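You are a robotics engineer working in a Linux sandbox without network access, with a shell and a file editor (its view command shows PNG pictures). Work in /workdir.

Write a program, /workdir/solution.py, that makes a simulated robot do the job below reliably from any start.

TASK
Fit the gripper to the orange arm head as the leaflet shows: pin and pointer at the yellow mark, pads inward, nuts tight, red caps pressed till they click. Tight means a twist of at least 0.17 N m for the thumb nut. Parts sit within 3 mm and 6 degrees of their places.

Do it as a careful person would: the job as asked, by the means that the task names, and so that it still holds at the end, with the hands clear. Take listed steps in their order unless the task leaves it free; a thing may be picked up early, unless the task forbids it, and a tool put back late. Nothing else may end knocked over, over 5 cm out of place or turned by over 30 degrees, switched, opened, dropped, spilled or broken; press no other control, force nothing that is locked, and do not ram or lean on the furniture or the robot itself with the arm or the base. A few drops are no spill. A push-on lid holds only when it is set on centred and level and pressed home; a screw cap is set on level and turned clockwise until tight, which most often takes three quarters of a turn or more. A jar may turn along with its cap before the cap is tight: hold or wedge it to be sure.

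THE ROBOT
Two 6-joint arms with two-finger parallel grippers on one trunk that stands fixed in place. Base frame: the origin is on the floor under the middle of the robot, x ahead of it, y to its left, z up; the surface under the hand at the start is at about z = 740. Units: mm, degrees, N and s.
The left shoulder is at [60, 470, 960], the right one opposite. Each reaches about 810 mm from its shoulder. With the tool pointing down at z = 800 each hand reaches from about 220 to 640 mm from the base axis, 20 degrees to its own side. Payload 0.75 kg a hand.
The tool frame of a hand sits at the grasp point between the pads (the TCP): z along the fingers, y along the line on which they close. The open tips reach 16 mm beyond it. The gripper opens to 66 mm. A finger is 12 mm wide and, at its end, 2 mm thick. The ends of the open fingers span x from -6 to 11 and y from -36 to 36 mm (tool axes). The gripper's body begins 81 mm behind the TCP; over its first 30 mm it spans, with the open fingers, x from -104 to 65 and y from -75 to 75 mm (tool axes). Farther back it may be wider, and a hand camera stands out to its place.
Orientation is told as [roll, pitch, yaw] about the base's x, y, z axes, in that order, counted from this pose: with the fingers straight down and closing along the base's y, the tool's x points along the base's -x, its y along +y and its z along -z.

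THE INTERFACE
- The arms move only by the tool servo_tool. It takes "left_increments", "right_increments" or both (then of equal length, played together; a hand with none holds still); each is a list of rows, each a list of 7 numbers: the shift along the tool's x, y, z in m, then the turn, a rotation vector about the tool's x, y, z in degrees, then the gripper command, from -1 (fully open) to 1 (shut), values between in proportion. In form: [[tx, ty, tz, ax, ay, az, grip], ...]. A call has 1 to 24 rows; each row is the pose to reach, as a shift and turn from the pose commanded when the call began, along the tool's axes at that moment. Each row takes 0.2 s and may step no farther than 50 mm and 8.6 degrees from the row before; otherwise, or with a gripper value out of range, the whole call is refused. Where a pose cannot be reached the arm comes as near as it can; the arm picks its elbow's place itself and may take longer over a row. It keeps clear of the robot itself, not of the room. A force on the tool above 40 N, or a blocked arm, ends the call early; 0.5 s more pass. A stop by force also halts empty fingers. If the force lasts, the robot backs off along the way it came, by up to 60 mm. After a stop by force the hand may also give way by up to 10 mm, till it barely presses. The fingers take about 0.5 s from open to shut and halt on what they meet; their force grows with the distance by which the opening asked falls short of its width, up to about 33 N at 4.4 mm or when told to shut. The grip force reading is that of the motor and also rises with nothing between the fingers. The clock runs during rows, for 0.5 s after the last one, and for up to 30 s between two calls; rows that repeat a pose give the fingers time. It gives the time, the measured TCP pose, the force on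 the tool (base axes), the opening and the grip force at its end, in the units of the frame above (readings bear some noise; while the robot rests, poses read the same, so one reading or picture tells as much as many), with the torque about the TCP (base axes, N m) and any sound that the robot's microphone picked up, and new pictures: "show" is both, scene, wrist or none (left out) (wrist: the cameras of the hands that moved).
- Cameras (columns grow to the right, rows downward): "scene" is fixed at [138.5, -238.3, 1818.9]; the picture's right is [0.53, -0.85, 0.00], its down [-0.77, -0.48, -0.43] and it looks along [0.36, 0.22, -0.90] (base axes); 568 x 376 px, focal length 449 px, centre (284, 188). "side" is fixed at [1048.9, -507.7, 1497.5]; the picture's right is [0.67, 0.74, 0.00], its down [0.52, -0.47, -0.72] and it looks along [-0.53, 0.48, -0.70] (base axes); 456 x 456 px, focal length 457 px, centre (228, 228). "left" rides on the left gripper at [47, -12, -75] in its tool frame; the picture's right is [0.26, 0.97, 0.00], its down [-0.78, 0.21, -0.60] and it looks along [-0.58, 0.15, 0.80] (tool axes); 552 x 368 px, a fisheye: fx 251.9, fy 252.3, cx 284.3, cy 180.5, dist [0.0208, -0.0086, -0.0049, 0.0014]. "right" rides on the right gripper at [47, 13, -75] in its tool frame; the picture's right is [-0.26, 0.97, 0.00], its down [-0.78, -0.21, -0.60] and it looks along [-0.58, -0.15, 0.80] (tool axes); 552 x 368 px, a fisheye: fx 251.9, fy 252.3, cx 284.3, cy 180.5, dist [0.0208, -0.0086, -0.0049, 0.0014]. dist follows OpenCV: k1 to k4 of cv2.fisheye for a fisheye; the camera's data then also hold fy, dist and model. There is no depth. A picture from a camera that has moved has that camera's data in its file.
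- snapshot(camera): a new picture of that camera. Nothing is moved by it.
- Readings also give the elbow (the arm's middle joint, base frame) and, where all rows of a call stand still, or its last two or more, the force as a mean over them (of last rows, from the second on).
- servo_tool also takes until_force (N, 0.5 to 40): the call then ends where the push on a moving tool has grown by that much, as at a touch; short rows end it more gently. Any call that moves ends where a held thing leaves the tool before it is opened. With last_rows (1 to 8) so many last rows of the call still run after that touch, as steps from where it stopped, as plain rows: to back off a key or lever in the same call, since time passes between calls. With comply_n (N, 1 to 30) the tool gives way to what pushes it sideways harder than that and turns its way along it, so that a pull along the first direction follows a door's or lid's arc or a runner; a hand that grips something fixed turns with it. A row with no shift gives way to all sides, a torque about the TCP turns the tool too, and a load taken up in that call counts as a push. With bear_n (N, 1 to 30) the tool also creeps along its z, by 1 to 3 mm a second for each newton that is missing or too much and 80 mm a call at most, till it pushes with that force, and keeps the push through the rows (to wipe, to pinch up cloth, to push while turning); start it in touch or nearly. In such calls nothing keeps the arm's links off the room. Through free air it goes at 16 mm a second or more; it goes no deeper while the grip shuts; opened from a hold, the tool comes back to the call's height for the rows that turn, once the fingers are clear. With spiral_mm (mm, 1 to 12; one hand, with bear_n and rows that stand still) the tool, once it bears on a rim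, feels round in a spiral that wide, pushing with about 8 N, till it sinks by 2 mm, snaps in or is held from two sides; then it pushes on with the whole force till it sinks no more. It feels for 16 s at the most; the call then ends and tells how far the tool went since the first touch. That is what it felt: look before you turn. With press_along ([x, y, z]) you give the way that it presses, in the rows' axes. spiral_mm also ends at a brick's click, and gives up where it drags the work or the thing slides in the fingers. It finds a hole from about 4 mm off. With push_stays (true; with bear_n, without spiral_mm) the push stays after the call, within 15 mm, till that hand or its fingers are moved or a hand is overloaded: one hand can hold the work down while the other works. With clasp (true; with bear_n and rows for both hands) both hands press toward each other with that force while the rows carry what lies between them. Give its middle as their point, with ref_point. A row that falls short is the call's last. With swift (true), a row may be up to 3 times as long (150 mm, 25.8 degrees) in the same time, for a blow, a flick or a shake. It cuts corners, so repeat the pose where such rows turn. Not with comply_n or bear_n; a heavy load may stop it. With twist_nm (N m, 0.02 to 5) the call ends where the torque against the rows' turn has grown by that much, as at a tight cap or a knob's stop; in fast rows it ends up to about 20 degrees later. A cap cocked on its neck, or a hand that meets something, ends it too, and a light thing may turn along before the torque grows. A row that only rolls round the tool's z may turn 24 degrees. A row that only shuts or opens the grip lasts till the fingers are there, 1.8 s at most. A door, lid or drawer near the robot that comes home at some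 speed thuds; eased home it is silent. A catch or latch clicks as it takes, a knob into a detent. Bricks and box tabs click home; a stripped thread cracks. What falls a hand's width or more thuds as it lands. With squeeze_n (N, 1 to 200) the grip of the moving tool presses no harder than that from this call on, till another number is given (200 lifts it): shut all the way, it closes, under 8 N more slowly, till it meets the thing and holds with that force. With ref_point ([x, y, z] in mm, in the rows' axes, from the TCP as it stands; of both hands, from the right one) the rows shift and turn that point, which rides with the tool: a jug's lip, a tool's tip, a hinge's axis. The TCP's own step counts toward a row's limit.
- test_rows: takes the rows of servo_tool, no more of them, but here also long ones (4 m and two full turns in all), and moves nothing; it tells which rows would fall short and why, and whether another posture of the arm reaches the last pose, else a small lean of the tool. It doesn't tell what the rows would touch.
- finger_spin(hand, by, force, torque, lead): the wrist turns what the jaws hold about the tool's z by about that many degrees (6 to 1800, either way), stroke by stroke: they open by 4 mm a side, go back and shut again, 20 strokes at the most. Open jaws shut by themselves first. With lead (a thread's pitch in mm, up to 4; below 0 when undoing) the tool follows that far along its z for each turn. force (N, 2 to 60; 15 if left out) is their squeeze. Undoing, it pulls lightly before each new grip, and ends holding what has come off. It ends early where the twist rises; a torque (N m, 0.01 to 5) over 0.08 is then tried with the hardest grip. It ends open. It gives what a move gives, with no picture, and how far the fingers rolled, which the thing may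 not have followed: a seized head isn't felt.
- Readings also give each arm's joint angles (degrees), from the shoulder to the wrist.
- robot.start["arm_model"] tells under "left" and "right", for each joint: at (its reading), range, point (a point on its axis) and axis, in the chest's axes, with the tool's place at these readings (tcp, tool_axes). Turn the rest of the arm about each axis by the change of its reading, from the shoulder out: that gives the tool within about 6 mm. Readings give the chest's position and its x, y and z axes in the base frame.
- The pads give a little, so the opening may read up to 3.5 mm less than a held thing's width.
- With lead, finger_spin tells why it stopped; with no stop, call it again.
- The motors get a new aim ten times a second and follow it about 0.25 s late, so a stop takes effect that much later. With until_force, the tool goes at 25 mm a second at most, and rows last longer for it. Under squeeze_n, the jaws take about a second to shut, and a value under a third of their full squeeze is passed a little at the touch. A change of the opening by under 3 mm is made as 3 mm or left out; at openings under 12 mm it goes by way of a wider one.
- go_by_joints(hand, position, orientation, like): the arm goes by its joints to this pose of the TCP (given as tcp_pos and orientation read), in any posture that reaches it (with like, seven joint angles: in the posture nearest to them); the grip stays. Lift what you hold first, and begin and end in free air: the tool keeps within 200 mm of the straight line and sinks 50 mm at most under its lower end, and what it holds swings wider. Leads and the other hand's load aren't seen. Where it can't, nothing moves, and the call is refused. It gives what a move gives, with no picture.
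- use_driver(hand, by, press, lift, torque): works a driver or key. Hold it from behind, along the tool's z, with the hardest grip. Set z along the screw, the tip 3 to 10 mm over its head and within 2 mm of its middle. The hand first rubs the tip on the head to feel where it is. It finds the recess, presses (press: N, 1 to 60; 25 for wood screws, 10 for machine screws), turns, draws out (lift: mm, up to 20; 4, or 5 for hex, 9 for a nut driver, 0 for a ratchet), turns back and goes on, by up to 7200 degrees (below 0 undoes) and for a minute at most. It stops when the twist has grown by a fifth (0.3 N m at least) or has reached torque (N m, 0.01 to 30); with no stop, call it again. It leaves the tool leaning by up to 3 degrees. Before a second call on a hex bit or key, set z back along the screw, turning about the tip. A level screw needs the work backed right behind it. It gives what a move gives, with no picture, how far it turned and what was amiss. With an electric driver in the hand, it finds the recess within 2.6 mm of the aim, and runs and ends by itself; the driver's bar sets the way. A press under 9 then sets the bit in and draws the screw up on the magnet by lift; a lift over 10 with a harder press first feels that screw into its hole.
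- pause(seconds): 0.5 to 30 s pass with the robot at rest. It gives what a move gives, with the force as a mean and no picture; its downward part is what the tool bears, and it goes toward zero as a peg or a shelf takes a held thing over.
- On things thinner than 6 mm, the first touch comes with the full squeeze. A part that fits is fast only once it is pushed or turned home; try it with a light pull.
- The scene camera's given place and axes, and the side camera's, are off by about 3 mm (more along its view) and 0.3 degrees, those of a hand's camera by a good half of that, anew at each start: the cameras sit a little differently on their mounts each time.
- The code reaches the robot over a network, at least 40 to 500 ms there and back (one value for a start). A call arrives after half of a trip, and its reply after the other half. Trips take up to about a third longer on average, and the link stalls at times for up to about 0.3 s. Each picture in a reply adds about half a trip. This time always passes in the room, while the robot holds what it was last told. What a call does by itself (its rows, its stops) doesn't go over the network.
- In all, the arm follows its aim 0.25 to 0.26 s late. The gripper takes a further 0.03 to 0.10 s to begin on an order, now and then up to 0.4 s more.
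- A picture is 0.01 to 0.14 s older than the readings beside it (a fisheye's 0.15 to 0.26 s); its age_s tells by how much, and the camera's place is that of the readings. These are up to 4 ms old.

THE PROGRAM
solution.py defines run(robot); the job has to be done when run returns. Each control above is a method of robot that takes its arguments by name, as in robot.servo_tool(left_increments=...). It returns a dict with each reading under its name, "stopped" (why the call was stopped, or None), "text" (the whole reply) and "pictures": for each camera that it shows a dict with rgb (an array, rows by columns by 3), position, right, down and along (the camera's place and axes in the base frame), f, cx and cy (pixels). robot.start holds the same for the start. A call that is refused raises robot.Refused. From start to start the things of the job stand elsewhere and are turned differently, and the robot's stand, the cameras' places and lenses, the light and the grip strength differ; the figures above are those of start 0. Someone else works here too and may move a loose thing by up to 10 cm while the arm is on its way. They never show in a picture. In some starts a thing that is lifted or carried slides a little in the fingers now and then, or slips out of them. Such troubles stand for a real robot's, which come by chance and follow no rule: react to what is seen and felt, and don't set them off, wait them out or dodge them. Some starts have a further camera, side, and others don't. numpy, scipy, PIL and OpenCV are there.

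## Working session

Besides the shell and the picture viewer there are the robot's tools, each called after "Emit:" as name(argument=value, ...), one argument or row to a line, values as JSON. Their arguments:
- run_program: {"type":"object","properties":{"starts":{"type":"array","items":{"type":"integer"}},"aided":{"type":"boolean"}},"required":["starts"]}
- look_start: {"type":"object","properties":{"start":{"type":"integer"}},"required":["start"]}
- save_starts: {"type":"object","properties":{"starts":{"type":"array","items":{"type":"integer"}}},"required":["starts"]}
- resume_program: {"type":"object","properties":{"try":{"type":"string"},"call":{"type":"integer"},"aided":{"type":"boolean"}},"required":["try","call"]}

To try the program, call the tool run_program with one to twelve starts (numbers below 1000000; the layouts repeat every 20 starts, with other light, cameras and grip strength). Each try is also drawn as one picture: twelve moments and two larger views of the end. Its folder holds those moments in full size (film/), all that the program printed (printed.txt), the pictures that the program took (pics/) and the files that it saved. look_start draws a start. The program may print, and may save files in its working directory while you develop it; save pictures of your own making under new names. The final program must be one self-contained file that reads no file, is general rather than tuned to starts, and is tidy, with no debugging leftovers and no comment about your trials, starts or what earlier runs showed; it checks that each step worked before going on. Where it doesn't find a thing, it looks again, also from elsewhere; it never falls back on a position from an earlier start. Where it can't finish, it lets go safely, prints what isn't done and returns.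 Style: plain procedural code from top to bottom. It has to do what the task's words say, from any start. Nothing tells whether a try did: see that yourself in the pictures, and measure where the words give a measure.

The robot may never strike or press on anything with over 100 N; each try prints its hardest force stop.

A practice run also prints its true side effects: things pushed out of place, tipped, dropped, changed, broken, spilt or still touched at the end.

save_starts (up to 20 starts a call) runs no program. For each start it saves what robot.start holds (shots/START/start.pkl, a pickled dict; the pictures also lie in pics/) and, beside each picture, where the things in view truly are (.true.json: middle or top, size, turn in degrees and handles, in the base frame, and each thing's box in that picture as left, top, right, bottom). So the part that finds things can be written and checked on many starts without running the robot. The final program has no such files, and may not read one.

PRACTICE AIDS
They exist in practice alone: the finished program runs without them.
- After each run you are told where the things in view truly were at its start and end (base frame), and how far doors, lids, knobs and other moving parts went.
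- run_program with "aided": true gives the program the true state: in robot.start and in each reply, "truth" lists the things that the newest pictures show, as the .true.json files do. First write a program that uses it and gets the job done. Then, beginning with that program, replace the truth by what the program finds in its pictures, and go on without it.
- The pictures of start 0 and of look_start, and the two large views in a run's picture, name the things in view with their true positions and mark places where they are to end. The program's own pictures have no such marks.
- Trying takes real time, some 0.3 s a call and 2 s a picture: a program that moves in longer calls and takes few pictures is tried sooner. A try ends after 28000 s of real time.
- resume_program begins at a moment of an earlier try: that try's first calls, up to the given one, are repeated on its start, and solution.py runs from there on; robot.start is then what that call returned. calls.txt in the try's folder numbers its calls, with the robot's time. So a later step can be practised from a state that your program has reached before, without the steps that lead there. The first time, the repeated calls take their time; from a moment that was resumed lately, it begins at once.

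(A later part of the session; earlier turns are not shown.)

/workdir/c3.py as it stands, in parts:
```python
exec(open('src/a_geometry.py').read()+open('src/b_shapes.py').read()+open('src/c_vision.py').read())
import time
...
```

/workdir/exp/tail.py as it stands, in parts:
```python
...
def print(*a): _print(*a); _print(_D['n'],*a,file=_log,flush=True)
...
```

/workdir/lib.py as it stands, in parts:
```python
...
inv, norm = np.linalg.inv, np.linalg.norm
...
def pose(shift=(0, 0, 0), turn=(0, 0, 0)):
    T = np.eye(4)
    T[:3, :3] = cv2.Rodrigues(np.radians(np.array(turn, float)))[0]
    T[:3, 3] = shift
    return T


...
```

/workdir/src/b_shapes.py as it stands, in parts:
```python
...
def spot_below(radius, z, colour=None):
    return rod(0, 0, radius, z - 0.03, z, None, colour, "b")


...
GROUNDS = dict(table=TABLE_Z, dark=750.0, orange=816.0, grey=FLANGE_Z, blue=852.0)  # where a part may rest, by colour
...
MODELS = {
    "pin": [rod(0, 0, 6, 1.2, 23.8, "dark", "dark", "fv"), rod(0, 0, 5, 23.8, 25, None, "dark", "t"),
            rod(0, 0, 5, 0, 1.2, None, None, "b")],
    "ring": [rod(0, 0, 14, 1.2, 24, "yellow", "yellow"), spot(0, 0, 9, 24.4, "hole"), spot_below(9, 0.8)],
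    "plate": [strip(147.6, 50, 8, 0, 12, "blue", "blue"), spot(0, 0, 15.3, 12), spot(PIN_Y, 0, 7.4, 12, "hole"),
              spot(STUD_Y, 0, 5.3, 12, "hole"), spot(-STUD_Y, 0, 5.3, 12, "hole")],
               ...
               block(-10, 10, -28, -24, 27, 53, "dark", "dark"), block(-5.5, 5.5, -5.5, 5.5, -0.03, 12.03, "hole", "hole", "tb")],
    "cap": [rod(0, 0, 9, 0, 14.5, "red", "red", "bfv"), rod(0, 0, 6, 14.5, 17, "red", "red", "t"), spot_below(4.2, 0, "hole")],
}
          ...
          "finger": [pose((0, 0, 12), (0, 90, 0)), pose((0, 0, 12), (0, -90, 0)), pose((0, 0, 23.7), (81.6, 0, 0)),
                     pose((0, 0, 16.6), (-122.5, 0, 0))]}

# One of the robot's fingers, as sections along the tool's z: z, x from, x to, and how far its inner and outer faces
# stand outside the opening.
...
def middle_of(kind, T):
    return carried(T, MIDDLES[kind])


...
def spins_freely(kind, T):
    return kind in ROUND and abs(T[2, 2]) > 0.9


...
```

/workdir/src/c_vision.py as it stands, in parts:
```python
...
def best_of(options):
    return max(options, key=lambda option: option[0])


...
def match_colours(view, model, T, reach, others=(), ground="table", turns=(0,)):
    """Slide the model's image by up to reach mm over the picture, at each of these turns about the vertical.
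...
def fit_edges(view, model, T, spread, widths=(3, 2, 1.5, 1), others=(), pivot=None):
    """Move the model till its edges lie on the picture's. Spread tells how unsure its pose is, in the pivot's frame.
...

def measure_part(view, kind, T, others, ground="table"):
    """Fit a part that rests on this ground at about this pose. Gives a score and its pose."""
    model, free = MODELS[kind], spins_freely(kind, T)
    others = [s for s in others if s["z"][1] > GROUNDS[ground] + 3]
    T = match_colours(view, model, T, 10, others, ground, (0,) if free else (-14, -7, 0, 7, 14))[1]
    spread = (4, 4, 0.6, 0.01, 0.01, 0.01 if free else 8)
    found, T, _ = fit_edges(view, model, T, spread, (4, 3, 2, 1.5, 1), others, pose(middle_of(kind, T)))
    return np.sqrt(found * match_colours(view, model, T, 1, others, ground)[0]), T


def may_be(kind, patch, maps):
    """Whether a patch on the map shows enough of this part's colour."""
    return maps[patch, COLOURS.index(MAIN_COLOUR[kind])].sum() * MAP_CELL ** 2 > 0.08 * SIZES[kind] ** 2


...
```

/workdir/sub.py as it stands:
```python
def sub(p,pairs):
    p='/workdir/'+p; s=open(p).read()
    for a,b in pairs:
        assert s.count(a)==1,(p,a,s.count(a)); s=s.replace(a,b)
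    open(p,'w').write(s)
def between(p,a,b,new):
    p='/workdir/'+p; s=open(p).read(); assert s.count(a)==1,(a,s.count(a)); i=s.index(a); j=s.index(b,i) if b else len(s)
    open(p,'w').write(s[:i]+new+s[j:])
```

```bash
cd /workdir && cat exp/tail.py; cat exp/t12.py; cat dv.py; cat q3.py; cat k1.py
```

```text
# ======== development wrapper ========
import pickle as _pk, time as _tm, traceback as _tb, base64 as _b64, zlib as _zl
np.set_printoptions(precision=2,suppress=True,linewidth=200)
_D=dict(calls=[],fits=[],views=[],states=[],n=0,ev=[]); _T={}; _log=open('log.txt','w'); _print=print
def print(*a): _print(*a); _print(_D['n'],*a,file=_log,flush=True)
def _say(*a): _print(' %d'%_D['n'],*a,file=_log,flush=True)
_NAME={'centring ring':'ring','index pin':'pin','adaptor plate':'plate','gripper body':'body','thick washer':'washer','gripper finger':'finger','thumb nut':'nut','lock cap':'cap'}
_ask=ask
def ask(control,**k):
    r=_ask(control,**k); _D['n']+=1
    _D['calls'].append((control,k,{a:b for a,b in r.items() if a!='pictures'}))
    if 'out of reach' in r.get('text',''): _say('  [short]',r['text'][r['text'].index('out of reach')+45:].split('\n')[0][:130])
    if r.get('stopped'): _say('  [st]',r['stopped'][:110])
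    if r.get('heard'): _say('  [heard]',r['heard'])
    return r
_look=look
def look(c):
    v=_look(c); v['id']=len(_D['views']); _D['views'].append(dict({k:x for k,x in v.items() if k not in('maps','smooth')},cam=c,call=_D['n'],green=np.median(world['greens'].get(c,[np.array([117.,150,122])]),0),truth=_D['calls'][-1][2].get('truth'),state=_pack())); return v
def _pack(): return _pk.dumps(({k:v for k,v in world.items() if k not in('robot','reading','walls','table','sightings','greens')},arms))
def _state():
    w={k:v for k,v in world.items() if k not in('robot','reading')}; _D['states'].append((_D['n'],_zl.compress(_pk.dumps((w,arms)))))
def _restore(robot,blob):
    w,a=_pk.loads(_zl.decompress(_b64.b64decode(blob))); world.update(w,robot=robot,reading=robot.start,clicked=False); arms.update(a); _D['n']=_N0; _D['calls'].append(('start',{},{k:x for k,x in robot.start.items() if k!='pictures'}))
def _truth(kind=None):
    for c in _D['calls'][::-1]:
        if c[2].get('truth'): return [(_NAME[t['name']],t['centre'],t['yaw'],t['tilt'],t['foot_top_z'][0]) for t in c[2]['truth'] if t['name'] in _NAME and kind in (None,_NAME[t['name']])]
    return []
def _tr(kind,T):
    ts=_truth(kind)
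    if not ts: return ''
    t=min(ts,key=lambda t:norm(np.array(t[1])-T[:3,3])); return 'TRUE %s y%d t%d'%(' '.join('%d'%x for x in t[1]),t[2],t[3])
def _guard(f,robot):
    try: f(robot)
    except Exception: print(_tb.format_exc()[-1200:])
    _pk.dump(_D,open('dev.pkl','wb')); print('calls',_D['n'],'views',len(_D['views']),'cpu %.0f'%_tm.process_time(),'time',world['reading']['time'],'settle',np.mean(_D.get('settles',[0]),0))
def _f(x):
    if isinstance(x,np.ndarray) and x.shape==(4,4): return '<%.1f %.1f %.1f y%.1f t%.1f>'%(*x[:3,3],yaw_of(x),tilt_of(x))
    if isinstance(x,(tuple,list)): return ' '.join(map(_f,x))
    if isinstance(x,np.ndarray): return str(np.round(x,1))
    return '%.2f'%x if isinstance(x,float) else str(x)[:40]
def _trace(name,fmt):
    f=globals()[name]
    def g(*a,**k):
        r=f(*a,**k); _say(name,fmt(r,*a)); return r
    globals()[name]=g
_fe=fit_edges
def fit_edges(*a,**k):
    r=_fe(*a,**k); _T.setdefault('f',[]).append(r[0]); return r
_trace('choose',lambda r,*a:'==== %s %s %s lean%d cost%.1f %s t%.0f'%(a[0],_f(r[0]['pose']),r[1]['hand'],r[1]['grasp']['lean'],r[1]['cost'],'RELAY'+_f(r[1]['spot']) if r[1]['spot'] is not None else '',world['reading']['time']))
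_ml=measure_load
def measure_load(h,v):
    a=arms[h]['load']['pose']; _T['f']=[]; r=_ml(h,v); L=arms[h]['load']; T=v['tool']@L['pose']
    _say('load v%d f%.2f (tight %.2f wide %.2f)'%(v['id'],r,_T['f'][0],max(_T['f'][1:])),_f(twist(inv(TIP)@L['pose']@inv(a)@TIP)),'w%.1f'%reading(h,'grip_width'),'t%.1f'%tilt_of(T),_tr(L['kind'],T)); return r
_trace('measure_head',lambda r,v,seat,*a:'f%.2f '%_T['f'][-1]+_f(difference(r@seat,world['head']@seat)))
_lw=lower
_trace('lower',lambda r,h,p,z,*a:'%.1f %s -> %.1f xy%s'%(z,a,r,_f((inv(p)@tool(h)@arms[h]['load']['pose'])[:2,3])))
_mc=match_colours
def match_colours(*a,**k):
    r=_mc(*a,**k); _T.setdefault('c',[]).append(r[0]); _T['c']=_T['c'][-20:]; return r
_lo=locate
def locate(v,k,near,heights=(0,)):
    r=_lo(v,k,near,heights); n=len(heights); _say('locate v%d %.2f '%(v['id'],r[0])+_f(twist(inv(near)@r[1])[:3]),'e',np.round(_T['f'][-n:][:4],2),'c',np.round(_T['c'][-n:][:4],2),_tr(k,r[2]@r[1])); return r
_trace('enter',lambda r,h,p:str(r)+' '+_tr(arms[h]['load']['kind'],p))
_trace('start_thread',lambda r,h,p:str(r))
_trace('turn',lambda r,h,p,a,*b:'%d Mz%.2f w%.1f %s'%(a,r,reading(h,'grip_width'),_tr('nut',p)))
_trace('longest_stroke',lambda r,h,p:'%s %d lean %d'%(h,8*len(r[0])-8,r[1]))
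_trace('sight_head',lambda r,h,v:'%s %s f%.2f'%(h,r,_T['f'][-1])+_f(world['head']))
_trace('find_head',lambda r,*a:_f(r))
_trace('note_parts',lambda r,v:'v%d '%v['id']+' '.join('%s%.2f(%d,%d)'%(p['kind'][:2],p['sure'],*p['pose'][:2,3]) for p in world['loose'] if p.get('fresh')))
_mp=measure_part
def measure_part(v,k,T,o):
    r=_mp(v,k,T,o)
    if _sys._getframe(1).f_code.co_name=='take': _say('part v%d %.2f'%(v['id'],r[0]),_f(twist(inv(T)@r[1])))
    return r
import sys as _sys
def _txt(r): return ' | '.join(l for l in r['text'].split('\n') if not l.startswith(('left_','right_','time','chest','left joints','right joints','stopped')))[:300].replace('tool went since the first touch','')
def _q(h,i):
    w=world['reading']; world['reading']=[c[2] for c in _D['calls'] if 'left_tcp_pos' in c[2]][i]; q=read_joints(h); world['reading']=w; return q
_se=settle
def settle(h,g,*a,**k):
    n=_D['n']; r=_se(h,g,*a,**k); _D.setdefault('settles',[]).append((_D['n']-n,r)); return r
_fp=fit_part
def fit_part(kind,seat): _state(); _fp(kind,seat)
_run=run
def run(robot): _guard(_run,robot)

# ---- drop experiment
_junk=[]; _obs=obstacles
def obstacles(but=None): return _obs(but)+_junk
def _drop(hand,path,cut):
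    load=arms[hand]['load']
    if cut>0:
        r=follow(hand,path[:cut])
    rest=(path[cut:cut+4]+[path[-1]]*4)[:4]
    poses=[forward(hand,q-arms[hand]['offsets']-trail(hand,q)[0]) for q in rest]
    arm=arms[hand]
    rows=[[*(twist(inv(arm['sent'])@T)*[1e-3,1e-3,1e-3,1,1,1]).tolist(),1 if i<1 else 1-min(load['width']+5,66)/33] for i,T in enumerate(poses)]
    r=ask('servo_tool',**{hand+'_increments':rows}); arm['sent']=read_pose(hand) if r['stopped'] else poses[-1]
    at=forward(hand,rest[1])@load['pose']; arm['load']=None; arm['opening']=min(load['width']+5,66)
    return at
def _one(kind,seat,rng):
    part,move=choose(kind,seat); hand=move['hand']; take(part,move); load=arms[hand]['load']
    mode='A' if rng.random()<0.55 else 'B'
    if mode=='A':
        place=move['end']@inv(move['grasp']['tool'])
        path=route(hand,raised(place,20 if move['spot'] is not None else DEPTH[kind]+15)@inv(load['pose'])); cut=int(rng.integers(0,len(path)))
    else:
        shape=hand_points(load['width'],load); best=None
        for a in rng.permutation(12):
            T=pose((96*np.cos(a*.52),96*np.sin(a*.52),rng.uniform(0,25)))@tool(hand)
            if np.isfinite(strain(hand,T)) and on_map(world['table'],T[None,:3,3])[0]>70:
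                p=straight(hand,tool(hand),T,24)
                if min(clearance(forward(hand,q),shape,obstacles()) for q in p)>8: best=p; break
        path=best or [joints(hand)]*3; cut=1
    at=_drop(hand,path,cut); grip(hand,66,3); ids=[look(hand)['id']]
    under=upright(*at[:2,3],TABLE_Z if distances(head_solids(),np.array([[*at[:2,3],TABLE_Z+30]]))[0]>0 else FLANGE_Z)
    glide(hand,within_reach(hand,raised(tool(hand),50)),20)
    for stand in vantages(hand,'pin',under,150,obstacles())[:2]: ids.append(look_from(hand,stand)['id'])
    park(hand); ids.append(look('scene')['id'])
    ts=[t for c in _D['calls'][-9:] for t in c[2].get('truth') or [] if _NAME.get(t['name'])==kind]
    ts=[t for t in ts if not any(p['kind']==kind and norm(p['pose'][:2,3]-t['centre'][:2])<12 for p in world['loose']) and not any(norm(j['centre']-t['centre'][:2])<3 for j in _junk)]
    t=min(ts[::-1],key=lambda t:norm(np.array(t['centre'][:2])-at[:2,3]),default=None)
    if t:
        c=np.array(t['centre'],float)
        for stand in vantages(hand,'pin',upright(*c[:2],c[2]-12),75+0.7*extent(MODELS[kind])[1],obstacles())[:1]: ids.append(look_from(hand,stand)['id'])
        _junk.append(rod(c[0],c[1],max(t['size'][:2])/2+2,TABLE_Z,t['foot_top_z'][1]))
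    _D.setdefault('drops',[]).append(dict(kind=kind,mode=mode,at=at,ids=ids,truth=t,hand=hand,lean=load['lean']))
    _say('DROP',kind,mode,'lean',load['lean'],_f(at),'->',t and (t['centre'],t['yaw'],t['tilt'],t['foot_top_z']))
def _exp(robot):
    begin(robot); survey(); _state(); world['tried']=[]; world['detours']=0
    rng=np.random.default_rng(int(abs(robot.start['right_tcp_pos'][0])*1000+abs(robot.start['left_tcp_pos'][2])*10))
    _np=globals()['note_parts']
    def note(view):
        _np(view); world['loose']=[p for p in world['loose'] if not any(norm(j['centre']-p['pose'][:2,3])<22 for j in _junk)]
    globals()['note_parts']=note
    globals()['search']=lambda kind: None
    for i in [0,1,6,8,10,7,9,11,4,2,3]:
        kind,seat=STEPS[i]
        if not any(p['kind']==kind for p in world['loose']): continue
        try: free_hands(); _one(kind,seat,rng)
        except Exception as t: print('FAILED',kind,repr(t)[:150])
def run(robot): _guard(_exp,robot)
exec(open('/workdir/lib.py').read())
import zlib,pickle,glob,sys,time
from mont import mont
np.set_printoptions(precision=2,suppress=True,linewidth=200)
NAME={'centring ring':'ring','index pin':'pin','adaptor plate':'plate','gripper body':'body','thick washer':'washer','gripper finger':'finger','thumb nut':'nut','lock cap':'cap'}
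def tpose(t):
    k=NAME[t['name']]; return k,upright(*t['centre'][:2],t['foot_top_z'][0],t['yaw'])@pose({'body':(-6,0,0),'finger':(0,8,0)}.get(k,(0,0,0)))
def load(run,s=None): return pickle.load(open(glob.glob(f'/workdir/runs/{run:03d}_start{"*" if s is None else s}/dev.pkl')[0],'rb'))
def getview(D,i):
    v=D['views'][i]; w=make_view(v['lens'],v['pose'],v['green']); w.update({k:x for k,x in v.items()}); return w
def draw(v,model,T,others=(),im=None,s=1,col=(255,0,255),o=(0,0),sp=3):
    eye=carried(inv(T),v['pose'][:3,3]); P,_=edge_points(model,eye,sp*norm(eye)/v['lens']['f']); R=P-eye
    ok=(cast(model,eye,R)[0]>1-.5/norm(R,axis=1))&shown(v,carried(T,P),others); uv=pixels_of(v,carried(T,P[ok]))
    if im is not None:
        for u in (uv-o+.5)*s-.5: cv2.circle(im,tuple((u*16).astype(int)),14 if s<2 else 18,col,-1,cv2.LINE_AA,4)
    return uv
def overlay(v,items,size=440,pad=20,txt=''):
    uv=np.concatenate([draw(v,*it) for it in items]); H,W=v['smooth'].shape[:2]
    if len(uv)==0 or pad>300: lo,hi=np.zeros(2,int),np.array([W,H])
    else: lo=np.maximum(uv.min(0)-pad,0).astype(int); hi=np.minimum(uv.max(0)+pad,(W,H)).astype(int)
    s=size/(hi-lo).max(); im=cv2.resize(np.clip(v['lens']['rgb'][lo[1]:hi[1],lo[0]:hi[0]]*(np.array([117,150,122])/v['green']),0,255).astype(np.uint8)[...,::-1],None,fx=s,fy=s,interpolation=cv2.INTER_CUBIC)
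    for it,c in zip(items,[(255,0,255),(255,255,0),(0,255,255)]*9): draw(v,*it[:2],it[2] if len(it)>2 else (),im,s,c,lo)
    if v['jaws']: im=im[::-1,::-1].copy()
    cv2.putText(im,txt,(3,14),0,.5,(0,0,0),3); cv2.putText(im,txt,(3,14),0,.5,(255,255,255),1); return im
def state(D,i=-1):
    b=D['states'][i][1]; w,a=pickle.loads(b if b[:1]==b'\x80' else zlib.decompress(b)); world.update(w); arms.update(a)
def vstate(D,i):
    w,a=pickle.loads(D['views'][i]['state']); world.update(w); arms.update(a); return getview(D,i)
from dv import *
import multiprocessing as mp
rows=pickle.load(open('drops.pkl','rb'))
def gv(v):
    w=make_view(v['lens'],v['pose'],v['green']); w.update(v); return w
def tilt_ok(k,T,t):
    a=tilt_of(T); b=t['tilt']
    if k in REVERSIBLE: a,b=min(a,180-a),min(b,180-b)
    return abs(a-b)<6
def job(n):
    d=rows[n]; t=d['truth']; k=d['kind']; c=np.array(t['centre'])
    w,a=pickle.loads(d['views'][0]['state']); world.update(w); arms.update(a); world['walls']=d['walls']; out=[]
    solids=head_solids()+[dict(s,margin=3) for p in world['loose'] for s in solids_of(p['kind'],p['pose'])]
    vs=[gv(v) for v in d['views'] if v['cam']!='scene']; t0=time.time(); g=None
    for v in vs[1:]:
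        e=v['pose'][:3,3]; area=(d['walls'][0][1]>6)&(d['table']>4)&(np.hypot(MAP_X-e[0],MAP_Y-e[1])<400)
        al=find_fallen(v,k,solids,area); ps=sorted([p for p in al if norm(middle_of(p['kind'],p['pose'])[:2]-c[:2])<22],key=lambda p:-p['sure'])
        vis=share_shown(v,'cap',upright(*c[:2],c[2]-6),solids); g=ps[0] if ps else g
        out.append('%3d v%.1f '%(norm(e-c),vis)+('%s %.2f t%3d%s'%(ps[0]['ground'][:3],ps[0]['sure'],tilt_of(ps[0]['pose']),' ' if tilt_ok(k,ps[0]['pose'],t) else '!') if ps else '      -       ')+'+%d'%(len(al)-len(ps)))
    if g:
        s,T=tell_rest(vs[:0:-1],k,middle_of(k,g['pose']),solids,g['ground']); out.append('%.2f t%3d%s y%4d (%4d) %s'%(s,tilt_of(T),' ' if tilt_ok(k,T,t) else '!',np.degrees(np.arctan2(T[1,2],T[0,2])),t['yaw'],(middle_of(k,T)-c).round(0)))
    return '%3d %s %-6s t%3d z%d | '%(n,d['start'],k,t['tilt'],c[2])+' | '.join(out)+' %.0fs'%(time.time()-t0)
if __name__=='__main__':
    ns=[n for n,d in enumerate(rows) if d['kind']!='body' and (d['truth']['tilt']>5 or d['truth']['foot_top_z'][0]>742 or n%5==0)]
    if sys.argv[1:]: ns=[n for n in ns if rows[n]['kind'] in sys.argv[1:]]
    ns.sort(key=lambda n:(rows[n]['kind'],rows[n]['truth']['tilt']))
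    with mp.Pool(2) as p:
        for l in p.imap(job,ns): print(l,flush=True)
from dv import *
D=load(int(sys.argv[1]),sys.argv[2]); state(D); hand=sys.argv[3]; a,b=int(sys.argv[4]),int(sys.argv[5])
n0=D['n']-len(D['calls'])
for i,(c,k,r) in enumerate(D['calls']):
    n=n0+i+1
    if a<=n<=b:
        if 'left_tcp_pos' not in r: print(n,c); continue
        world['reading']=r; T=tool(hand)@TIP; rows=k.get(hand+'_increments',[])
        print(n,c[:5],len(rows),'t%.1f'%r['time'],T[:3,3].round(1),'q',joints(hand).round(1),'F',reading(hand,'ft_force').round(0),'M',reading(hand,'torque').round(2),'w',r[hand+'_grip_width'],{x:y for x,y in k.items() if 'incre' not in x and x!='press_along'} if c=='servo_tool' else '',(r['stopped'] or '')[:40], 'SHORT' if 'out of reach' in r['text'] else '')
print(np.round(D.get('settles',[]),1).tolist())
```

View /workdir/start0/pics/000_scene.png

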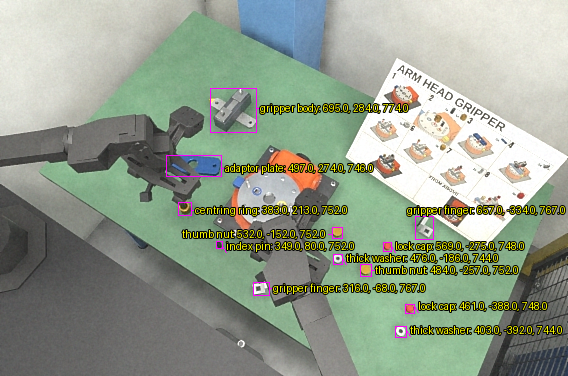

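```bash
cd /workdir && ls runs | head -100 | tr '\n' ' ' && cat sub.py && cat q4.py && sed -n 1,200p runs/022_start80/log.txt | cut -c1-170 | head -150
```

```text
002_start9 003_start5 004_start5 005_start5 006_start5 007_start0 007_start10 007_start13 007_start3 008_start21 008_start22 008_start24 008_start26 008_start27 008_start28 008_start29 008_start31 009_start0 010_start0 011_start0 012_start0 013_start0 014_start0 015_start0 016_start0 017_start0 018_start0 019_start0 020_start40 020_start41 020_start42 020_start43 020_start44 020_start47 020_start50 020_start51 020_start52 020_start53 020_start57 020_start58 021_start60 021_start61 021_start62 021_start63 021_start64 021_start65 021_start67 021_start73 022_start80 022_start81 022_start82 022_start83 022_start84 022_start86 022_start87 022_start88 022_start89 022_start90 022_start93 022_start98 023_start100 023_start101 023_start102 023_start103 023_start104 023_start105 023_start106 023_start107 023_start108 023_start109 023_start111 023_start114 def sub(p,pairs):
    p='/workdir/'+p; s=open(p).read()
    for a,b in pairs:
        assert s.count(a)==1,(p,a,s.count(a)); s=s.replace(a,b)
    open(p,'w').write(s)
def between(p,a,b,new):
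    p='/workdir/'+p; s=open(p).read(); assert s.count(a)==1,(a,s.count(a)); i=s.index(a); j=s.index(b,i) if b else len(s)
    open(p,'w').write(s[:i]+new+s[j:])
from q3 import *
ims=[]
for n in map(int,sys.argv[1:]):
    d=rows[n]; t=d['truth']; k=d['kind']; c=np.array(t['centre'])
    w,a=pickle.loads(d['views'][0]['state']); world.update(w); arms.update(a); head=head_solids()
    g=min(GROUNDS,key=lambda g:abs(GROUNDS[g]-(c[2]-{'pin':6 if t['tilt']>45 else 12.5,'cap':9}.get(k,12))))
    for v in [gv(v) for v in d['views'] if v['cam']!='scene'][1:]:
        rests=[np.eye(4)]+FALLEN.get(k,[]); rest=min(rests,key=lambda r:abs(tilt_of(r)-t['tilt']))
        s,T=best_of(measure_part(v,k,spun(k,resting(k,rest,(c[0],c[1],GROUNDS[g])),a),head,g) for a in range(0,360,30))
        col=match_colours(v,MODELS[k],T,1,[s for s in head if s['z'][1]>GROUNDS[g]+3],g)[0]
        ims.append(overlay(v,[(MODELS[k],T)],240,12,'%d %s e%.2f c%.2f'%(n,g,s*s/max(col,1e-3),col)))
ims=[cv2.copyMakeBorder(im,0,240-im.shape[0],0,240-im.shape[1],0) for im in ims]; ims+=[ims[0]*0]*(-len(ims)%6)
cv2.imwrite('view/a.png',np.vstack([np.hstack(ims[i:i+6]) for i in range(0,len(ims),6)]))
 3 find_head 0.75 <488.6 17.9 840.0 y0.0 t0.0>
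 6 sight_head left True f0.89<490.2 20.5 840.0 y-0.0 t0.0>
 9 sight_head left True f0.88<491.6 22.6 839.9 y-0.1 t0.0>
 13 sight_head left True f0.92<492.1 21.6 839.7 y-0.1 t0.0>
 16 sight_head left True f0.92<491.5 21.7 839.9 y-0.1 t0.0>
 19 sight_head left True f0.86<491.5 21.7 839.9 y-0.1 t0.0>
 33 sight_head right True f0.92<491.5 21.1 839.9 y-0.1 t0.0>
 36 sight_head right True f0.91<491.0 20.8 839.8 y0.0 t0.0>
 40 sight_head right True f0.94<489.3 19.2 839.7 y-0.1 t0.0>
 43 sight_head right True f0.91<489.2 18.9 839.6 y-0.1 t0.0>
 46 sight_head right True f0.92<489.2 18.8 839.5 y-0.1 t0.0>
 55 note_parts v6 ri0.79(385,213) pl0.74(500,274) pi0.69(352,80) fi0.55(334,-94)
 55 note_parts v7 pl0.80(498,274) ri0.75(384,212) bo0.71(696,278) pi0.58(351,80)
 55 note_parts v8 pl0.79(499,274) bo0.73(696,278)
 55 note_parts v14 nu0.77(481,-258) wa0.77(473,-188) nu0.75(529,-154) fi0.75(308,-64) pi0.70(347,78) wa0.69(399,-393) fi0.63(650,-342) ca0.59(566,-276) ca0.58(458,-389)
 55 note_parts v15 nu0.81(481,-259) wa0.78(473,-189) wa0.78(401,-393) fi0.66(651,-343) ca0.64(566,-277) ca0.60(458,-390)
 55 note_parts v16 nu0.82(530,-155) nu0.81(483,-259) wa0.71(402,-393) fi0.71(653,-343) ca0.68(460,-390) ca0.66(568,-277) wa0.66(474,-188)
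 60 note_parts v17 ri0.83(382,212) pi0.82(348,80) wa0.75(474,-183) pl0.70(497,274)
 60 choose ==== pin <349.0 80.4 740.0 y0.0 t0.0> left lean24 cost1.4  t143
 63 part v18 0.90 [-0.2  0.7 -0.2 -0.   0.   0. ]
 71 load v19 f0.96 (tight 0.76 wide 0.96) [-2.4  1.   2.9 -0.2  6.6  0.1] w10.6 t6.3 TRUE 350 79 784 y15 t0
 75 load v20 f0.87 (tight 0.87 wide 0.89) [-0.1 -0.   0.1  0.   0.  -0. ] w10.6 t0.4 TRUE 488 -14 861 y75 t6
 75 measure_head f0.83 [ 0.4  0.2  0.  -0.  -0.1 -0.1]
 76 lower 17.5 () -> 14.9 xy[-1.1  0.2]
 77 lower 12.5 (2.5,) -> 11.8 xy[0.2 0.2]
 78 lower 10.3 (4,) -> 7.1 xy[-1.2  0.2]
 78 enter True TRUE 489 -14 846 y76 t12
 79 lower -1.0 (2,) -> 3.9 xy[ 0.7 -0.1]
 80 lower -1.0 (np.int64(2),) -> 2.1 xy[1.5 0.1]
 81 lower -1.0 (np.int64(2),) -> 0.9 xy[2.1 0.2]
 82 lower 0.9 (0,) -> 0.9 xy[ 1.9 -0.2]
 85 measure_head f0.85 [ 0.3 -0.2  0.  -0.  -0.1 -0.1]
 85 locate v21 0.81 [-0.  -0.   0.6] e [0.81 0.84 0.32 0.3 ] c [0.83 0.83 0.6  0.58] TRUE 490 -15 838 y78 t0
 88 note_parts v22 ri0.70(383,211)
 88 choose ==== ring <383.5 211.4 739.9 y0.0 t0.0> left lean24 cost1.0  t200
 91 part v23 0.86 [-0.5  0.3 -0.2  0.  -0.   0. ]
 98 load v24 f0.82 (tight 0.82 wide 0.84) [-0.7  0.8 -0.3 -0.  -0.  -0. ] w26.4 t0.3 TRUE 382 213 781 y-4 t0
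 103 load v25 f0.86 (tight 0.86 wide 0.91) [ 0.1 -0.1  0.1  0.   0.1 -0. ] w26.4 t0.4 TRUE 489 21 858 y57 t1
 103 measure_head f0.85 [ 0.3  0.2 -0.1  0.1 -0.1  0. ]
 104 lower 16.5 () -> 15.4 xy[-0.9 -0.4]
 105 lower 11.5 (2.5,) -> 7.6 xy[-0.5 -0.4]
 105 enter True TRUE 490 20 846 y57 t0
 106 lower -1.0 (2,) -> -0.3 xy[0.5 0.1]
 107 lower -0.3 (0,) -> 0.4 xy[ 0.3 -0.2]
 110 measure_head f0.88 [ 0.4 -0.2 -0.3  0.1 -0.1 -0. ]
 110 locate v26 0.92 [ 0.1  0.1 -0.7] e [0.92 0.93 0.39 0.29] c [0.85 0.85 0.63 0.54] TRUE 490 20 839 y57 t0
 113 note_parts v27 pl0.84(497,272) bo0.77(695,275)
 113 choose ==== plate <497.8 272.5 740.4 y116.7 t0.0> left lean-24 cost1.8  t250
 117 part v28 0.95 [ 0.4  0.  -0.2 -0.  -0.  -0. ]
 126 load v29 f0.91 (tight 0.91 wide 0.92) [-0.1  0.9 -0.3 -0.1 -0.2  0. ] w49.5 t0.2 TRUE 496 274 776 y117 t0
 131 load v30 f0.97 (tight 0.97 wide 0.97) [-0.2  0.   0.2 -0.  -0.1  0.1] w49.5 t0.0 TRUE 490 19 891 y-90 t0
 131 measure_head f0.99 [ 0.1  0.   0.1 -0.  -0.  -0. ]
 132 lower 40.0 () -> 39.4 xy[0.2 0.6]
 133 lower 35.0 (2.5,) -> 32.0 xy[-0.9 -0.4]
 133 enter True TRUE 490 21 878 y-90 t1
 134 lower 23.0 (2,) -> 20.5 xy[-1.  -0.5]
 135 lower 11.5 (np.int64(2),) -> 9.6 xy[-0.6 -0.6]
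 136 lower 0.6 (np.int64(2),) -> 0.9 xy[-0.3 -0.3]
 137 lower 0.9 (0,) -> 0.9 xy[0.5 0.3]
 140 measure_head f0.93 [ 0.5 -0.4  0.3  0.1 -0.1  0. ]
 140 locate v31 0.97 [ 0.3  0.3 -0.4] e [0.97 0.98 0.98 0.98] c [0.79 0.79 0.79 0.8 ] TRUE 490 20 846 y-90 t0
 143 note_parts v32 bo0.76(696,274)
 143 choose ==== body <696.7 274.8 739.7 y88.2 t0.0> left lean31 cost6.5 RELAY<550.0 300.0 740.0 y-30.0 t0.0> t313
 147 part v33 0.82 [ 0.3  0.9  0.4 -0.   0.   0.2]
 157 load v34 f0.68 (tight 0.68 wide 0.68) [ 0.3  0.8 -0.8  0.4 -0.   0.1] w41.6 t1.1 TRUE 699 283 813 y88 t1
 160 load v35 f0.65 (tight 0.65 wide 0.66) [-0.   0.1 -0.   0.1 -0.2 -0. ] w41.6 t0.8 TRUE 554 297 793 y-30 t1
 163 lower 6.0 () -> 6.2 xy[-0.2 -0.2]
 164 lower -1.0 (1.5,) -> 0.5 xy[1.1 0.3]
 169 note_parts v36 bo0.74(551,300)
 169 choose ==== body <551.8 300.1 739.6 y-30.1 t0.0> left lean31 cost2.0  t367
 172 part v37 0.82 [-0.3  0.9  0.1  0.  -0.   0.1]
 178 load v38 f0.73 (tight 0.73 wide 0.72) [-0.3  0.8 -0.1  0.3  0.1  0. ] w41.6 t0.8 TRUE 559 299 809 y-30 t1
 184 load v39 f0.72 (tight 0.72 wide 0.73) [-0.1  0.   0.1  0.   0.   0. ] w41.6 t0.1 TRUE 490 11 919 y-90 t0
 184 measure_head f0.93 [ 0.  -0.   0.3  0.1  0.1 -0. ]
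 187 lower 28.0 () -> 22.4 xy[-0.4 -0.5]
 188 lower 23.0 (2.5,) -> 28.0 xy[1.6 1. ]
 189 lower 26.5 (4,) -> 24.4 xy[-0.6 -1. ]
 189 enter False TRUE 489 13 912 y-90 t1
 190 lower 7.6 (0,) -> 13.6 xy[1.4 1.5]
 193 load v40 f0.73 (tight 0.73 wide 0.73) [ 0.  0. -0. -0.  0. -0.] w41.6 t0.6 TRUE 490 13 919 y-90 t1
 193 measure_head f0.92 [ 0.1 -0.7  0.5  0.2  0.  -0. ]
 194 lower 28.0 () -> 24.2 xy[-1.1 -0.7]
 195 lower 23.0 (2.5,) -> 16.6 xy[-1.1 -0.6]
 195 enter True TRUE 490 13 904 y-90 t1
 196 lower 7.6 (2,) -> 12.3 xy[0. 1.]
 197 lower 3.3 (np.int64(2),) -> 12.2 xy[0.  1.4]
 198 lower 3.2 (np.int64(4),) -> 12.2 xy[0.  1.6]
 199 lower 3.2 (np.int64(6),) -> 12.1 xy[0.  1.7]
 200 lower 3.1 (np.int64(8),) -> 12.0 xy[0.1 2.1]
 201 lower 12.0 (0,) -> 17.6 xy[0.6 1.3]
 202 lower 14.4 (0,) -> 16.9 xy[1.8 1.7]
 205 load v41 f0.67 (tight 0.67 wide 0.74) [ 0.   0.1 -0.2 -0.2  1.1  0.2] w41.6 t0.8 TRUE 490 13 919 y-90 t1
 205 measure_head f0.90 [-0.1 -0.2 -0.1  0.1  0.  -0. ]
 206 lower 28.0 () -> 28.4 xy[ 0.1 -0.4]
 207 lower 23.0 (2.5,) -> 19.8 xy[-1.1  0.1]
 207 enter True TRUE 490 14 907 y-90 t2
 208 lower 10.8 (2,) -> 7.5 xy[-0.6  0.1]
 209 lower -1.0 (np.int64(2),) -> -0.1 xy[-0.5  1. ]
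 210 lower -0.1 (0,) -> 0.8 xy[-0.1  0.1]
 213 measure_head f0.84 [ 0.3  0.1  0.1 -0.   0.1  0.1]
 213 locate v42 0.85 [ 0.5 -0.  -1.1] e [0.85 0.84 0.43 0.28] c [0.9  0.9  0.82 0.69] TRUE 490 13 886 y-90 t0
 218 note_parts v43 nu0.86(529,-154) nu0.86(482,-257) ca0.77(459,-387) wa0.69(475,-187)
 218 choose ==== washer <475.3 -188.0 739.9 y0.0 t0.0> right lean16 cost0.6  t462
 222 part v44 0.79 [-1.3 -0.2 -0.3 -0.   0.   0. ]
 229 load v45 f0.67 (tight 0.67 wide 0.70) [-0.6  0.4  0.3 -0.   0.   0. ] w20.8 t0.4 TRUE 475 -186 773 y58 t1
 233 load v46 f0.83 (tight 0.83 wide 0.86) [-0.3  0.   0.6  0.   0.  -0. ] w20.8 t0.0 TRUE 490 -38 886 y103 t0
 233 measure_head f0.77 [-0.5 -0.2  0.  -0.2  0.1 -0. ]
 235 lower 20.0 () -> 17.0 xy[-1.6 -1. ]
 236 lower 15.0 (2.5,) -> 11.2 xy[-0.8 -0.3]
 236 enter True TRUE 489 -40 876 y103 t1
 237 lower 2.2 (2,) -> 0.5 xy[-0.2 -0.1]
 238 lower 0.5 (0,) -> 1.1 xy[ 0.4 -0.4]
 241 measure_head f0.80 [-0.1 -0.4 -0.9 -0.   0.1  0.1]
 241 locate v47 0.77 [ 0.  -0.   0.3] e [0.77 0.75 0.53 0.48] c [0.95 0.95 0.81 0.52] TRUE 490 -40 864 y103 t0
 244 note_parts v48 ca0.76(565,-278) ca0.76(458,-390) wa0.71(400,-395) fi0.67(650,-345)
 244 choose ==== washer <400.9 -395.9 740.0 y0.0 t0.0> right lean0 cost4.4 RELAY<330.0 20.0 740.0 y0.0 t0.0> t510
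 247 part v49 0.83 [ 0.2  0.9 -0.3 -0.   0.   0. ]
 254 load v50 f0.72 (tight 0.49 wide 0.72) [-0.9  0.3  3.   0.1  0.2 -0. ] w20.5 t0.3 TRUE 403 -393 773 y147 t0
 257 load v51 f0.78 (tight 0.78 wide 0.77) [-0.1 -0.   0.4 -0.   0.  -0. ] w20.5 t0.4 TRUE 330 23 767 y178 t1
 260 lower 6.0 () -> 5.3 xy[-1.9 -0.6]
 261 lower -1.0 (1.5,) -> -1.5 xy[-0.2 -0.1]
 268 note_parts v52 wa0.82(331,21) nu0.69(529,-154)
 268 choose ==== washer <331.4 21.5 739.8 y0.0 t0.0> left lean16 cost0.5  t563
 272 part v53 0.86 [-0.4 -0.2 -0.3 -0.   0.   0. ]
 278 load v54 f0.77 (tight 0.77 wide 0.83) [-0.   0.5  0.2 -0.  -0.   0. ] w20.8 t0.0 TRUE 332 20 775 y178 t0
 283 load v55 f0.70 (tight 0.70 wide 0.74) [-0.   0.   0.5 -0.   0.   0. ] w20.8 t0.1 TRUE 491 79 887 y162 t0
 283 measure_head f0.69 [ 0.7 -0.3  0.3  0.1 -0.2 -0.2]
 284 lower 20.0 () -> 20.3 xy[0.6 0.2]
 285 lower 15.0 (2.5,) -> 9.9 xy[-1.4 -0.2]
 285 enter True TRUE 490 80 874 y162 t4
 286 lower 0.9 (2,) -> 0.3 xy[-0.1 -0.2]
 287 lower 0.3 (0,) -> 2.1 xy[-0.2 -0.3]
 290 measure_head f0.78 [ 0.6 -0.6  0.3  0.4 -0.3 -0.2]
 290 locate v56 0.68 [-0.   0.  -0.2] e [0.68 0.47 0.47 0.31] c [0.94 0.81 0.81 0.39] TRUE 490 80 864 y161 t0
 295 note_parts v57 nu0.84(482,-259) ca0.81(459,-389) ca0.75(567,-277)
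 295 choose ==== nut <482.8 -259.2 739.8 y0.0 t0.0> right lean16 cost1.0  t616
 299 part v58 0.88 [-1.3  0.8 -0.3  0.   0.   0. ]
 305 load v59 f0.80 (tight 0.80 wide 0.85) [-0.4  0.5  1.1  0.   0.  -0. ] w22.8 t0.1 TRUE 484 -257 780 y-85 t0
 309 load v60 f0.82 (tight 0.82 wide 0.86) [-0.1  0.1  0.3  0.   0.  -0. ] w22.8 t0.4 TRUE 491 -40 897 y-10 t1
 309 measure_head f0.79 [-0.4 -0.2 -0.3 -0.2  0.1  0.1]
 310 lower 11.0 () -> 12.7 xy[ 0.4 -0.8]
 311 lower 6.0 (2.5,) -> 7.5 xy[-0.1 -0.4]
 312 turn 40 Mz0.08 w22.8 TRUE 490 -40 888 y-51 t0
 314 start_thread True
 314 enter True TRUE 490 -40 888 y-51 t0
 317 measure_head f0.81 [ 0.2 -0.6 -0.9  0.4  0.1  0.2]
 317 locate v61 0.92 [0.  0.  7.4] e [0.92 0.92] c [0.97 0.97] TRUE 490 -40 888 y-51 t0
 317 longest_stroke left 40 lean 31
 317 longest_stroke right 136 lean 31
 320 measure_head f0.74 [ 0.1 -0.1 -0.   0.   0.1  0.1]
```

```bash
cd /workdir && python - <<'E'
from sub import *
between('src/c_vision.py','def measure_part(','def may_be(','''def measure_part(view, kind, T, others, ground="table"):
    """Fit a part that rests on this ground at about this pose. Gives a score and its pose."""
    model, free, fits = MODELS[kind] if T[2, 2] > 0.9 else FALLEN_MODELS[kind], spins_freely(kind, T), []
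    others = [s for s in others if s["z"][1] > GROUNDS[ground] + 3]
    slid = match_colours(view, model, T, 10, others, ground, (0,) if free else (-14, -7, 0, 7, 14))[1]
    for start in [slid] if norm((slid - T)[:3, 3]) < 3 else [slid, T]:
        spread = (4, 4, 0.6, 0.01, 0.01, 0.01 if free else 8)
        found, fit, _ = fit_edges(view, model, start, spread, (4, 3, 2, 1.5, 1), others, pose(middle_of(kind, start)))
        fits.append((np.sqrt(found * match_colours(view, model, fit, 1, others, ground)[0]), fit))
    return best_of(fits)


''')
sub('src/b_shapes.py',[('''                     pose((0, 0, 16.6), (-122.5, 0, 0))]}
''','''                     pose((0, 0, 16.6), (-122.5, 0, 0))]}
FALLEN_MODELS = dict(MODELS, nut=[dict(s, colours=("yellow", "yellow")) for s in MODELS["nut"][:2]] + MODELS["nut"][2:])
'''),('spot_below(4.2, 0, "hole")','spot_below(4.2, 0, "dark")')])
E
./b.sh; export OMP_NUM_THREADS=1; time python q3.py nut cap pin
```

```text
 65 106 cap    t  0 z748 | 399 v1.0 tab 0.61 t 89!+0 | 437 v1.0 tab 0.59 t 90!+0 | 186 v1.0 tab 0.75 t  0 +0 | 0.73 t  0  y-142 ( -93) [ 2. -2.  1.] 8s
 77 107 cap    t  0 z848 | 255 v1.0 gre 0.77 t  0 +1 | 246 v1.0 gre 0.77 t  0 +0 | 185 v1.0 gre 0.77 t  0 +1 | 0.85 t  0  y 118 ( -11) [1. 2. 1.] 8s
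 87 108 cap    t  0 z848 | 257 v1.0       -       +1 | 280 v1.0 gre 0.73 t  0 +1 | 186 v1.0       -       +0 | 0.86 t  0  y-133 ( -19) [-3.  4.  0.] 7s
 35 103 cap    t 90 z749 | 238 v1.0 tab 0.66 t 90 +0 | 257 v1.0 tab 0.70 t 90 +0 | 184 v1.0 tab 0.67 t 89 +0 | 0.72 t 90  y  15 ( 102) [-1. -4. -0.] 4s
 49 104 cap    t 90 z749 | 256 v1.0 tab 0.66 t 90 +0 | 257 v1.0 tab 0.65 t 89 +1 | 188 v1.0 tab 0.74 t 89 +0 | 0.74 t 89  y-114 (  74) [-5. -8. -0.] 4s
 56 105 cap    t 90 z749 | 305 v0.0       -       +0 | 363 v1.0 tab 0.61 t 90 +0 | 186 v1.0 tab 0.64 t 89 +0 | 0.47 t 90  y 179 ( 104) [ 3. 16. -0.] 6s
 94 109 cap    t 90 z749 | 257 v1.0 tab 0.77 t 89 +0 | 266 v1.0 tab 0.75 t 89 +0 | 185 v1.0 tab 0.83 t 89 +0 | 0.86 t 89  y-169 ( -83) [ 6.  3. -0.] 4s
 97 109 cap    t134 z750 | 307 v0.7 tab 0.67 t 90!+1 | 299 v0.0       -       +1 | 184 v1.0       -       +1 | 0.46 t 90! y 105 (-139) [ 5.  5. -1.] 8s
 24 102 cap    t180 z748 | 319 v1.0 tab 0.68 t 90!+0 | 315 v1.0 tab 0.71 t  0!+0 | 188 v1.0 tab 0.73 t  0!+0 | 0.79 t  0! y  -7 ( 102) [2. 0. 1.] 7s
 46 104 cap    t180 z748 | 243 v1.0 tab 0.67 t  0!+0 | 238 v1.0 tab 0.75 t  0!+0 | 186 v1.0 tab 0.75 t 89!+0 | 0.79 t  0! y  32 ( -86) [ 1. -8.  1.] 5s
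113 114 cap    t180 z748 | 254 v1.0 tab 0.67 t  0!+0 | 274 v1.0 tab 0.70 t 89!+1 | 188 v1.0 tab 0.68 t 90!+0 | 0.76 t  0! y  39 ( -16) [-1.  1.  1.] 7s
 25 102 nut    t  0 z752 | 249 v1.0 tab 0.85 t  0 +0 | 267 v1.0 tab 0.83 t  0 +0 | 191 v1.0 tab 0.86 t  0 +0 | 0.94 t  0  y 121 ( -91) [-1.  0. -0.] 6s
 75 107 nut    t  0 z752 | 251 v1.0 tab 0.86 t  0 +1 | 250 v1.0 tab 0.85 t  0 +1 | 191 v1.0 tab 0.85 t  0 +0 | 0.94 t  0  y 151 (-178) [1. 2. 0.] 5s
 85 108 nut    t  0 z752 | 260 v1.0 tab 0.85 t  0 +1 | 254 v1.0 tab 0.85 t  0 +1 | 189 v1.0 tab 0.84 t  0 +1 | 0.94 t  0  y 161 ( -36) [-3.  2. -0.] 8s
 95 109 nut    t  0 z752 | 256 v1.0 tab 0.81 t  0 +0 | 254 v1.0 tab 0.84 t  0 +0 | 195 v1.0 tab 0.81 t  0 +0 | 0.91 t  0  y 129 ( -93) [ 3.  2. -0.] 6s
 11 101 nut    t 90 z752 | 252 v1.0 tab 0.85 t 90 +0 | 253 v1.0 tab 0.82 t 90 +0 | 196 v1.0 tab 0.87 t 90 +0 | 0.93 t 90  y-148 ( 122) [-4. -3. -0.] 6s
 14 101 nut    t 90 z762 | 240 v1.0 dar 0.73 t 89 +2 | 245 v1.0 tab 0.75 t 89 +0 | 196 v1.0 dar 0.73 t 89 +2 | 0.79 t 89  y 178 ( -92) [-3. -2. -0.] 11s
 63 106 nut    t 90 z752 | 243 v1.0 tab 0.86 t 90 +0 | 266 v1.0 tab 0.81 t 89 +0 | 189 v1.0 tab 0.85 t 90 +0 | 0.93 t 90  y -91 ( 180) [ 2. -2. -0.] 8s
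102 111 nut    t 90 z752 | 231 v1.0 tab 0.85 t 90 +0 | 249 v1.0 tab 0.86 t 90 +0 | 192 v1.0 tab 0.87 t 90 +0 | 0.95 t 90  y 123 (-146) [-0. -5. -0.] 7s
 22 102 nut    t180 z752 | 522 v0.0       -       +0 | 562 v0.9       -       +0 | 191 v1.0       -       +0 5s
 33 103 nut    t180 z752 | 278 v1.0 tab 0.80 t179 +1 | 278 v1.0 tab 0.81 t179 +1 | 188 v1.0 tab 0.84 t179 +0 | 0.90 t179  y  59 (  49) [ 2. -4. -0.] 9s
 36 103 nut    t180 z752 | 252 v1.0 tab 0.83 t  0!+2 | 242 v1.0 tab 0.86 t179 +4 | 188 v1.0 tab 0.80 t179 +2 | 0.89 t179  y  34 (  74) [-1. -2.  0.] 11s
 44 104 nut    t180 z752 | 274 v1.0 tab 0.82 t179 +0 | 269 v1.0 tab 0.85 t179 +0 | 191 v1.0 tab 0.83 t179 +0 | 0.92 t179  y  30 (  64) [-0. -8. -0.] 6s
 47 104 nut    t180 z752 | 295 v1.0 tab 0.81 t179 +1 | 263 v1.0 tab 0.85 t179 +0 | 190 v1.0 tab 0.86 t179 +1 | 0.93 t179  y  16 ( -52) [-1. -9. -0.] 6s
 83 108 nut    t180 z752 | 255 v1.0 tab 0.86 t179 +0 | 257 v1.0 tab 0.81 t179 +0 | 190 v1.0 tab 0.79 t179 +0 | 0.90 t179  y  96 (-171) [-2.  3. -0.] 6s
105 111 nut    t180 z752 | 250 v1.0 tab 0.79 t179 +0 | 244 v1.0 tab 0.86 t179 +2 | 187 v1.0 tab 0.84 t179 +0 | 0.91 t179  y  34 (  52) [-2. -4. -0.] 8s
111 114 nut    t180 z752 | 213 v1.0 tab 0.87 t179 +0 | 230 v1.0 tab 0.86 t179 +0 | 187 v1.0 tab 0.88 t179 +0 | 0.95 t179  y -53 ( -46) [-1.  2. -0.] 7s
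 81 108 pin    t  0 z852 | 252 v1.0 gre 0.83 t 89!+0 | 267 v1.0 gre 0.85 t  0 +0 | 189 v1.0 gre 0.85 t  0 +0 | 0.94 t  0  y-144 (  57) [-3.  2.  0.] 8s
 20 102 pin    t 37 z839 | 265 v0.5       -       +0 | 254 v0.5       -       +1 | 186 v0.5       -       +0 4s
 42 104 pin    t 89 z846 | 248 v1.0       -       +0 | 244 v1.0       -       +0 | 184 v1.0       -       +0 5s
  9 101 pin    t 90 z746 | 262 v1.0 tab 0.80 t 90 +0 | 264 v1.0 tab 0.83 t 89 +0 | 187 v1.0 tab 0.85 t 90 +0 | 0.91 t 89  y -51 (  39) [-3. -1. -0.] 6s
 31 103 pin    t 90 z746 | 285 v0.0       -       +0 | 237 v0.0       -       +0 | 186 v1.0 tab 0.83 t 90 +0 | 0.30 t 90  y-135 ( -19) [33. -4. -0.] 5s
 53 105 pin    t 90 z746 | 263 v1.0 tab 0.83 t 89 +0 | 273 v1.0 tab 0.76 t 89 +0 | 186 v1.0 tab 0.87 t 90 +0 | 0.90 t 90  y-171 (  99) [-3.  3. -0.] 6s
 61 106 pin    t 90 z846 | 240 v1.0 gre 0.81 t 89 +0 | 237 v1.0 gre 0.83 t 90 +0 | 188 v1.0 gre 0.81 t 89 +0 | 0.90 t 90  y -46 (  45) [ 1. -2. -0.] 8s
 71 107 pin    t 90 z746 | 264 v1.0 tab 0.76 t 89 +1 | 270 v1.0 tab 0.77 t 89 +0 | 189 v1.0 tab 0.81 t 89 +0 | 0.89 t 89  y  12 ( 103) [-3.  1. -0.] 8s
 91 109 pin    t 90 z746 | 270 v1.0 tab 0.81 t 90 +1 | 273 v1.0 tab 0.77 t 89 +0 | 191 v1.0 tab 0.83 t 89 +0 | 0.90 t 90  y-124 ( 146) [ 2.  2. -0.] 6s
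110 114 pin    t 90 z746 | 258 v1.0 tab 0.82 t 89 +0 | 252 v1.0 tab 0.79 t 89 +1 | 185 v1.0 tab 0.85 t 90 +0 | 0.90 t 90  y 134 (-136) [-1. -0. -0.] 7s
  0 100 pin    t180 z752 | 260 v0.9       -       +0 | 256 v0.9       -       +0 | 189 v0.9       -       +0 4s
real	2m9.188s
user	3m56.463s
sys	0m13.631s
```

```bash
cd /workdir && export OMP_NUM_THREADS=1; python q4.py 24 46 113 65 35 97 42 20 0 22 && python - <<'E'
import cv2
im=cv2.imread('/workdir/view/a.png'); print(im.shape)
E
```

```text
(1200, 1440, 3)
```

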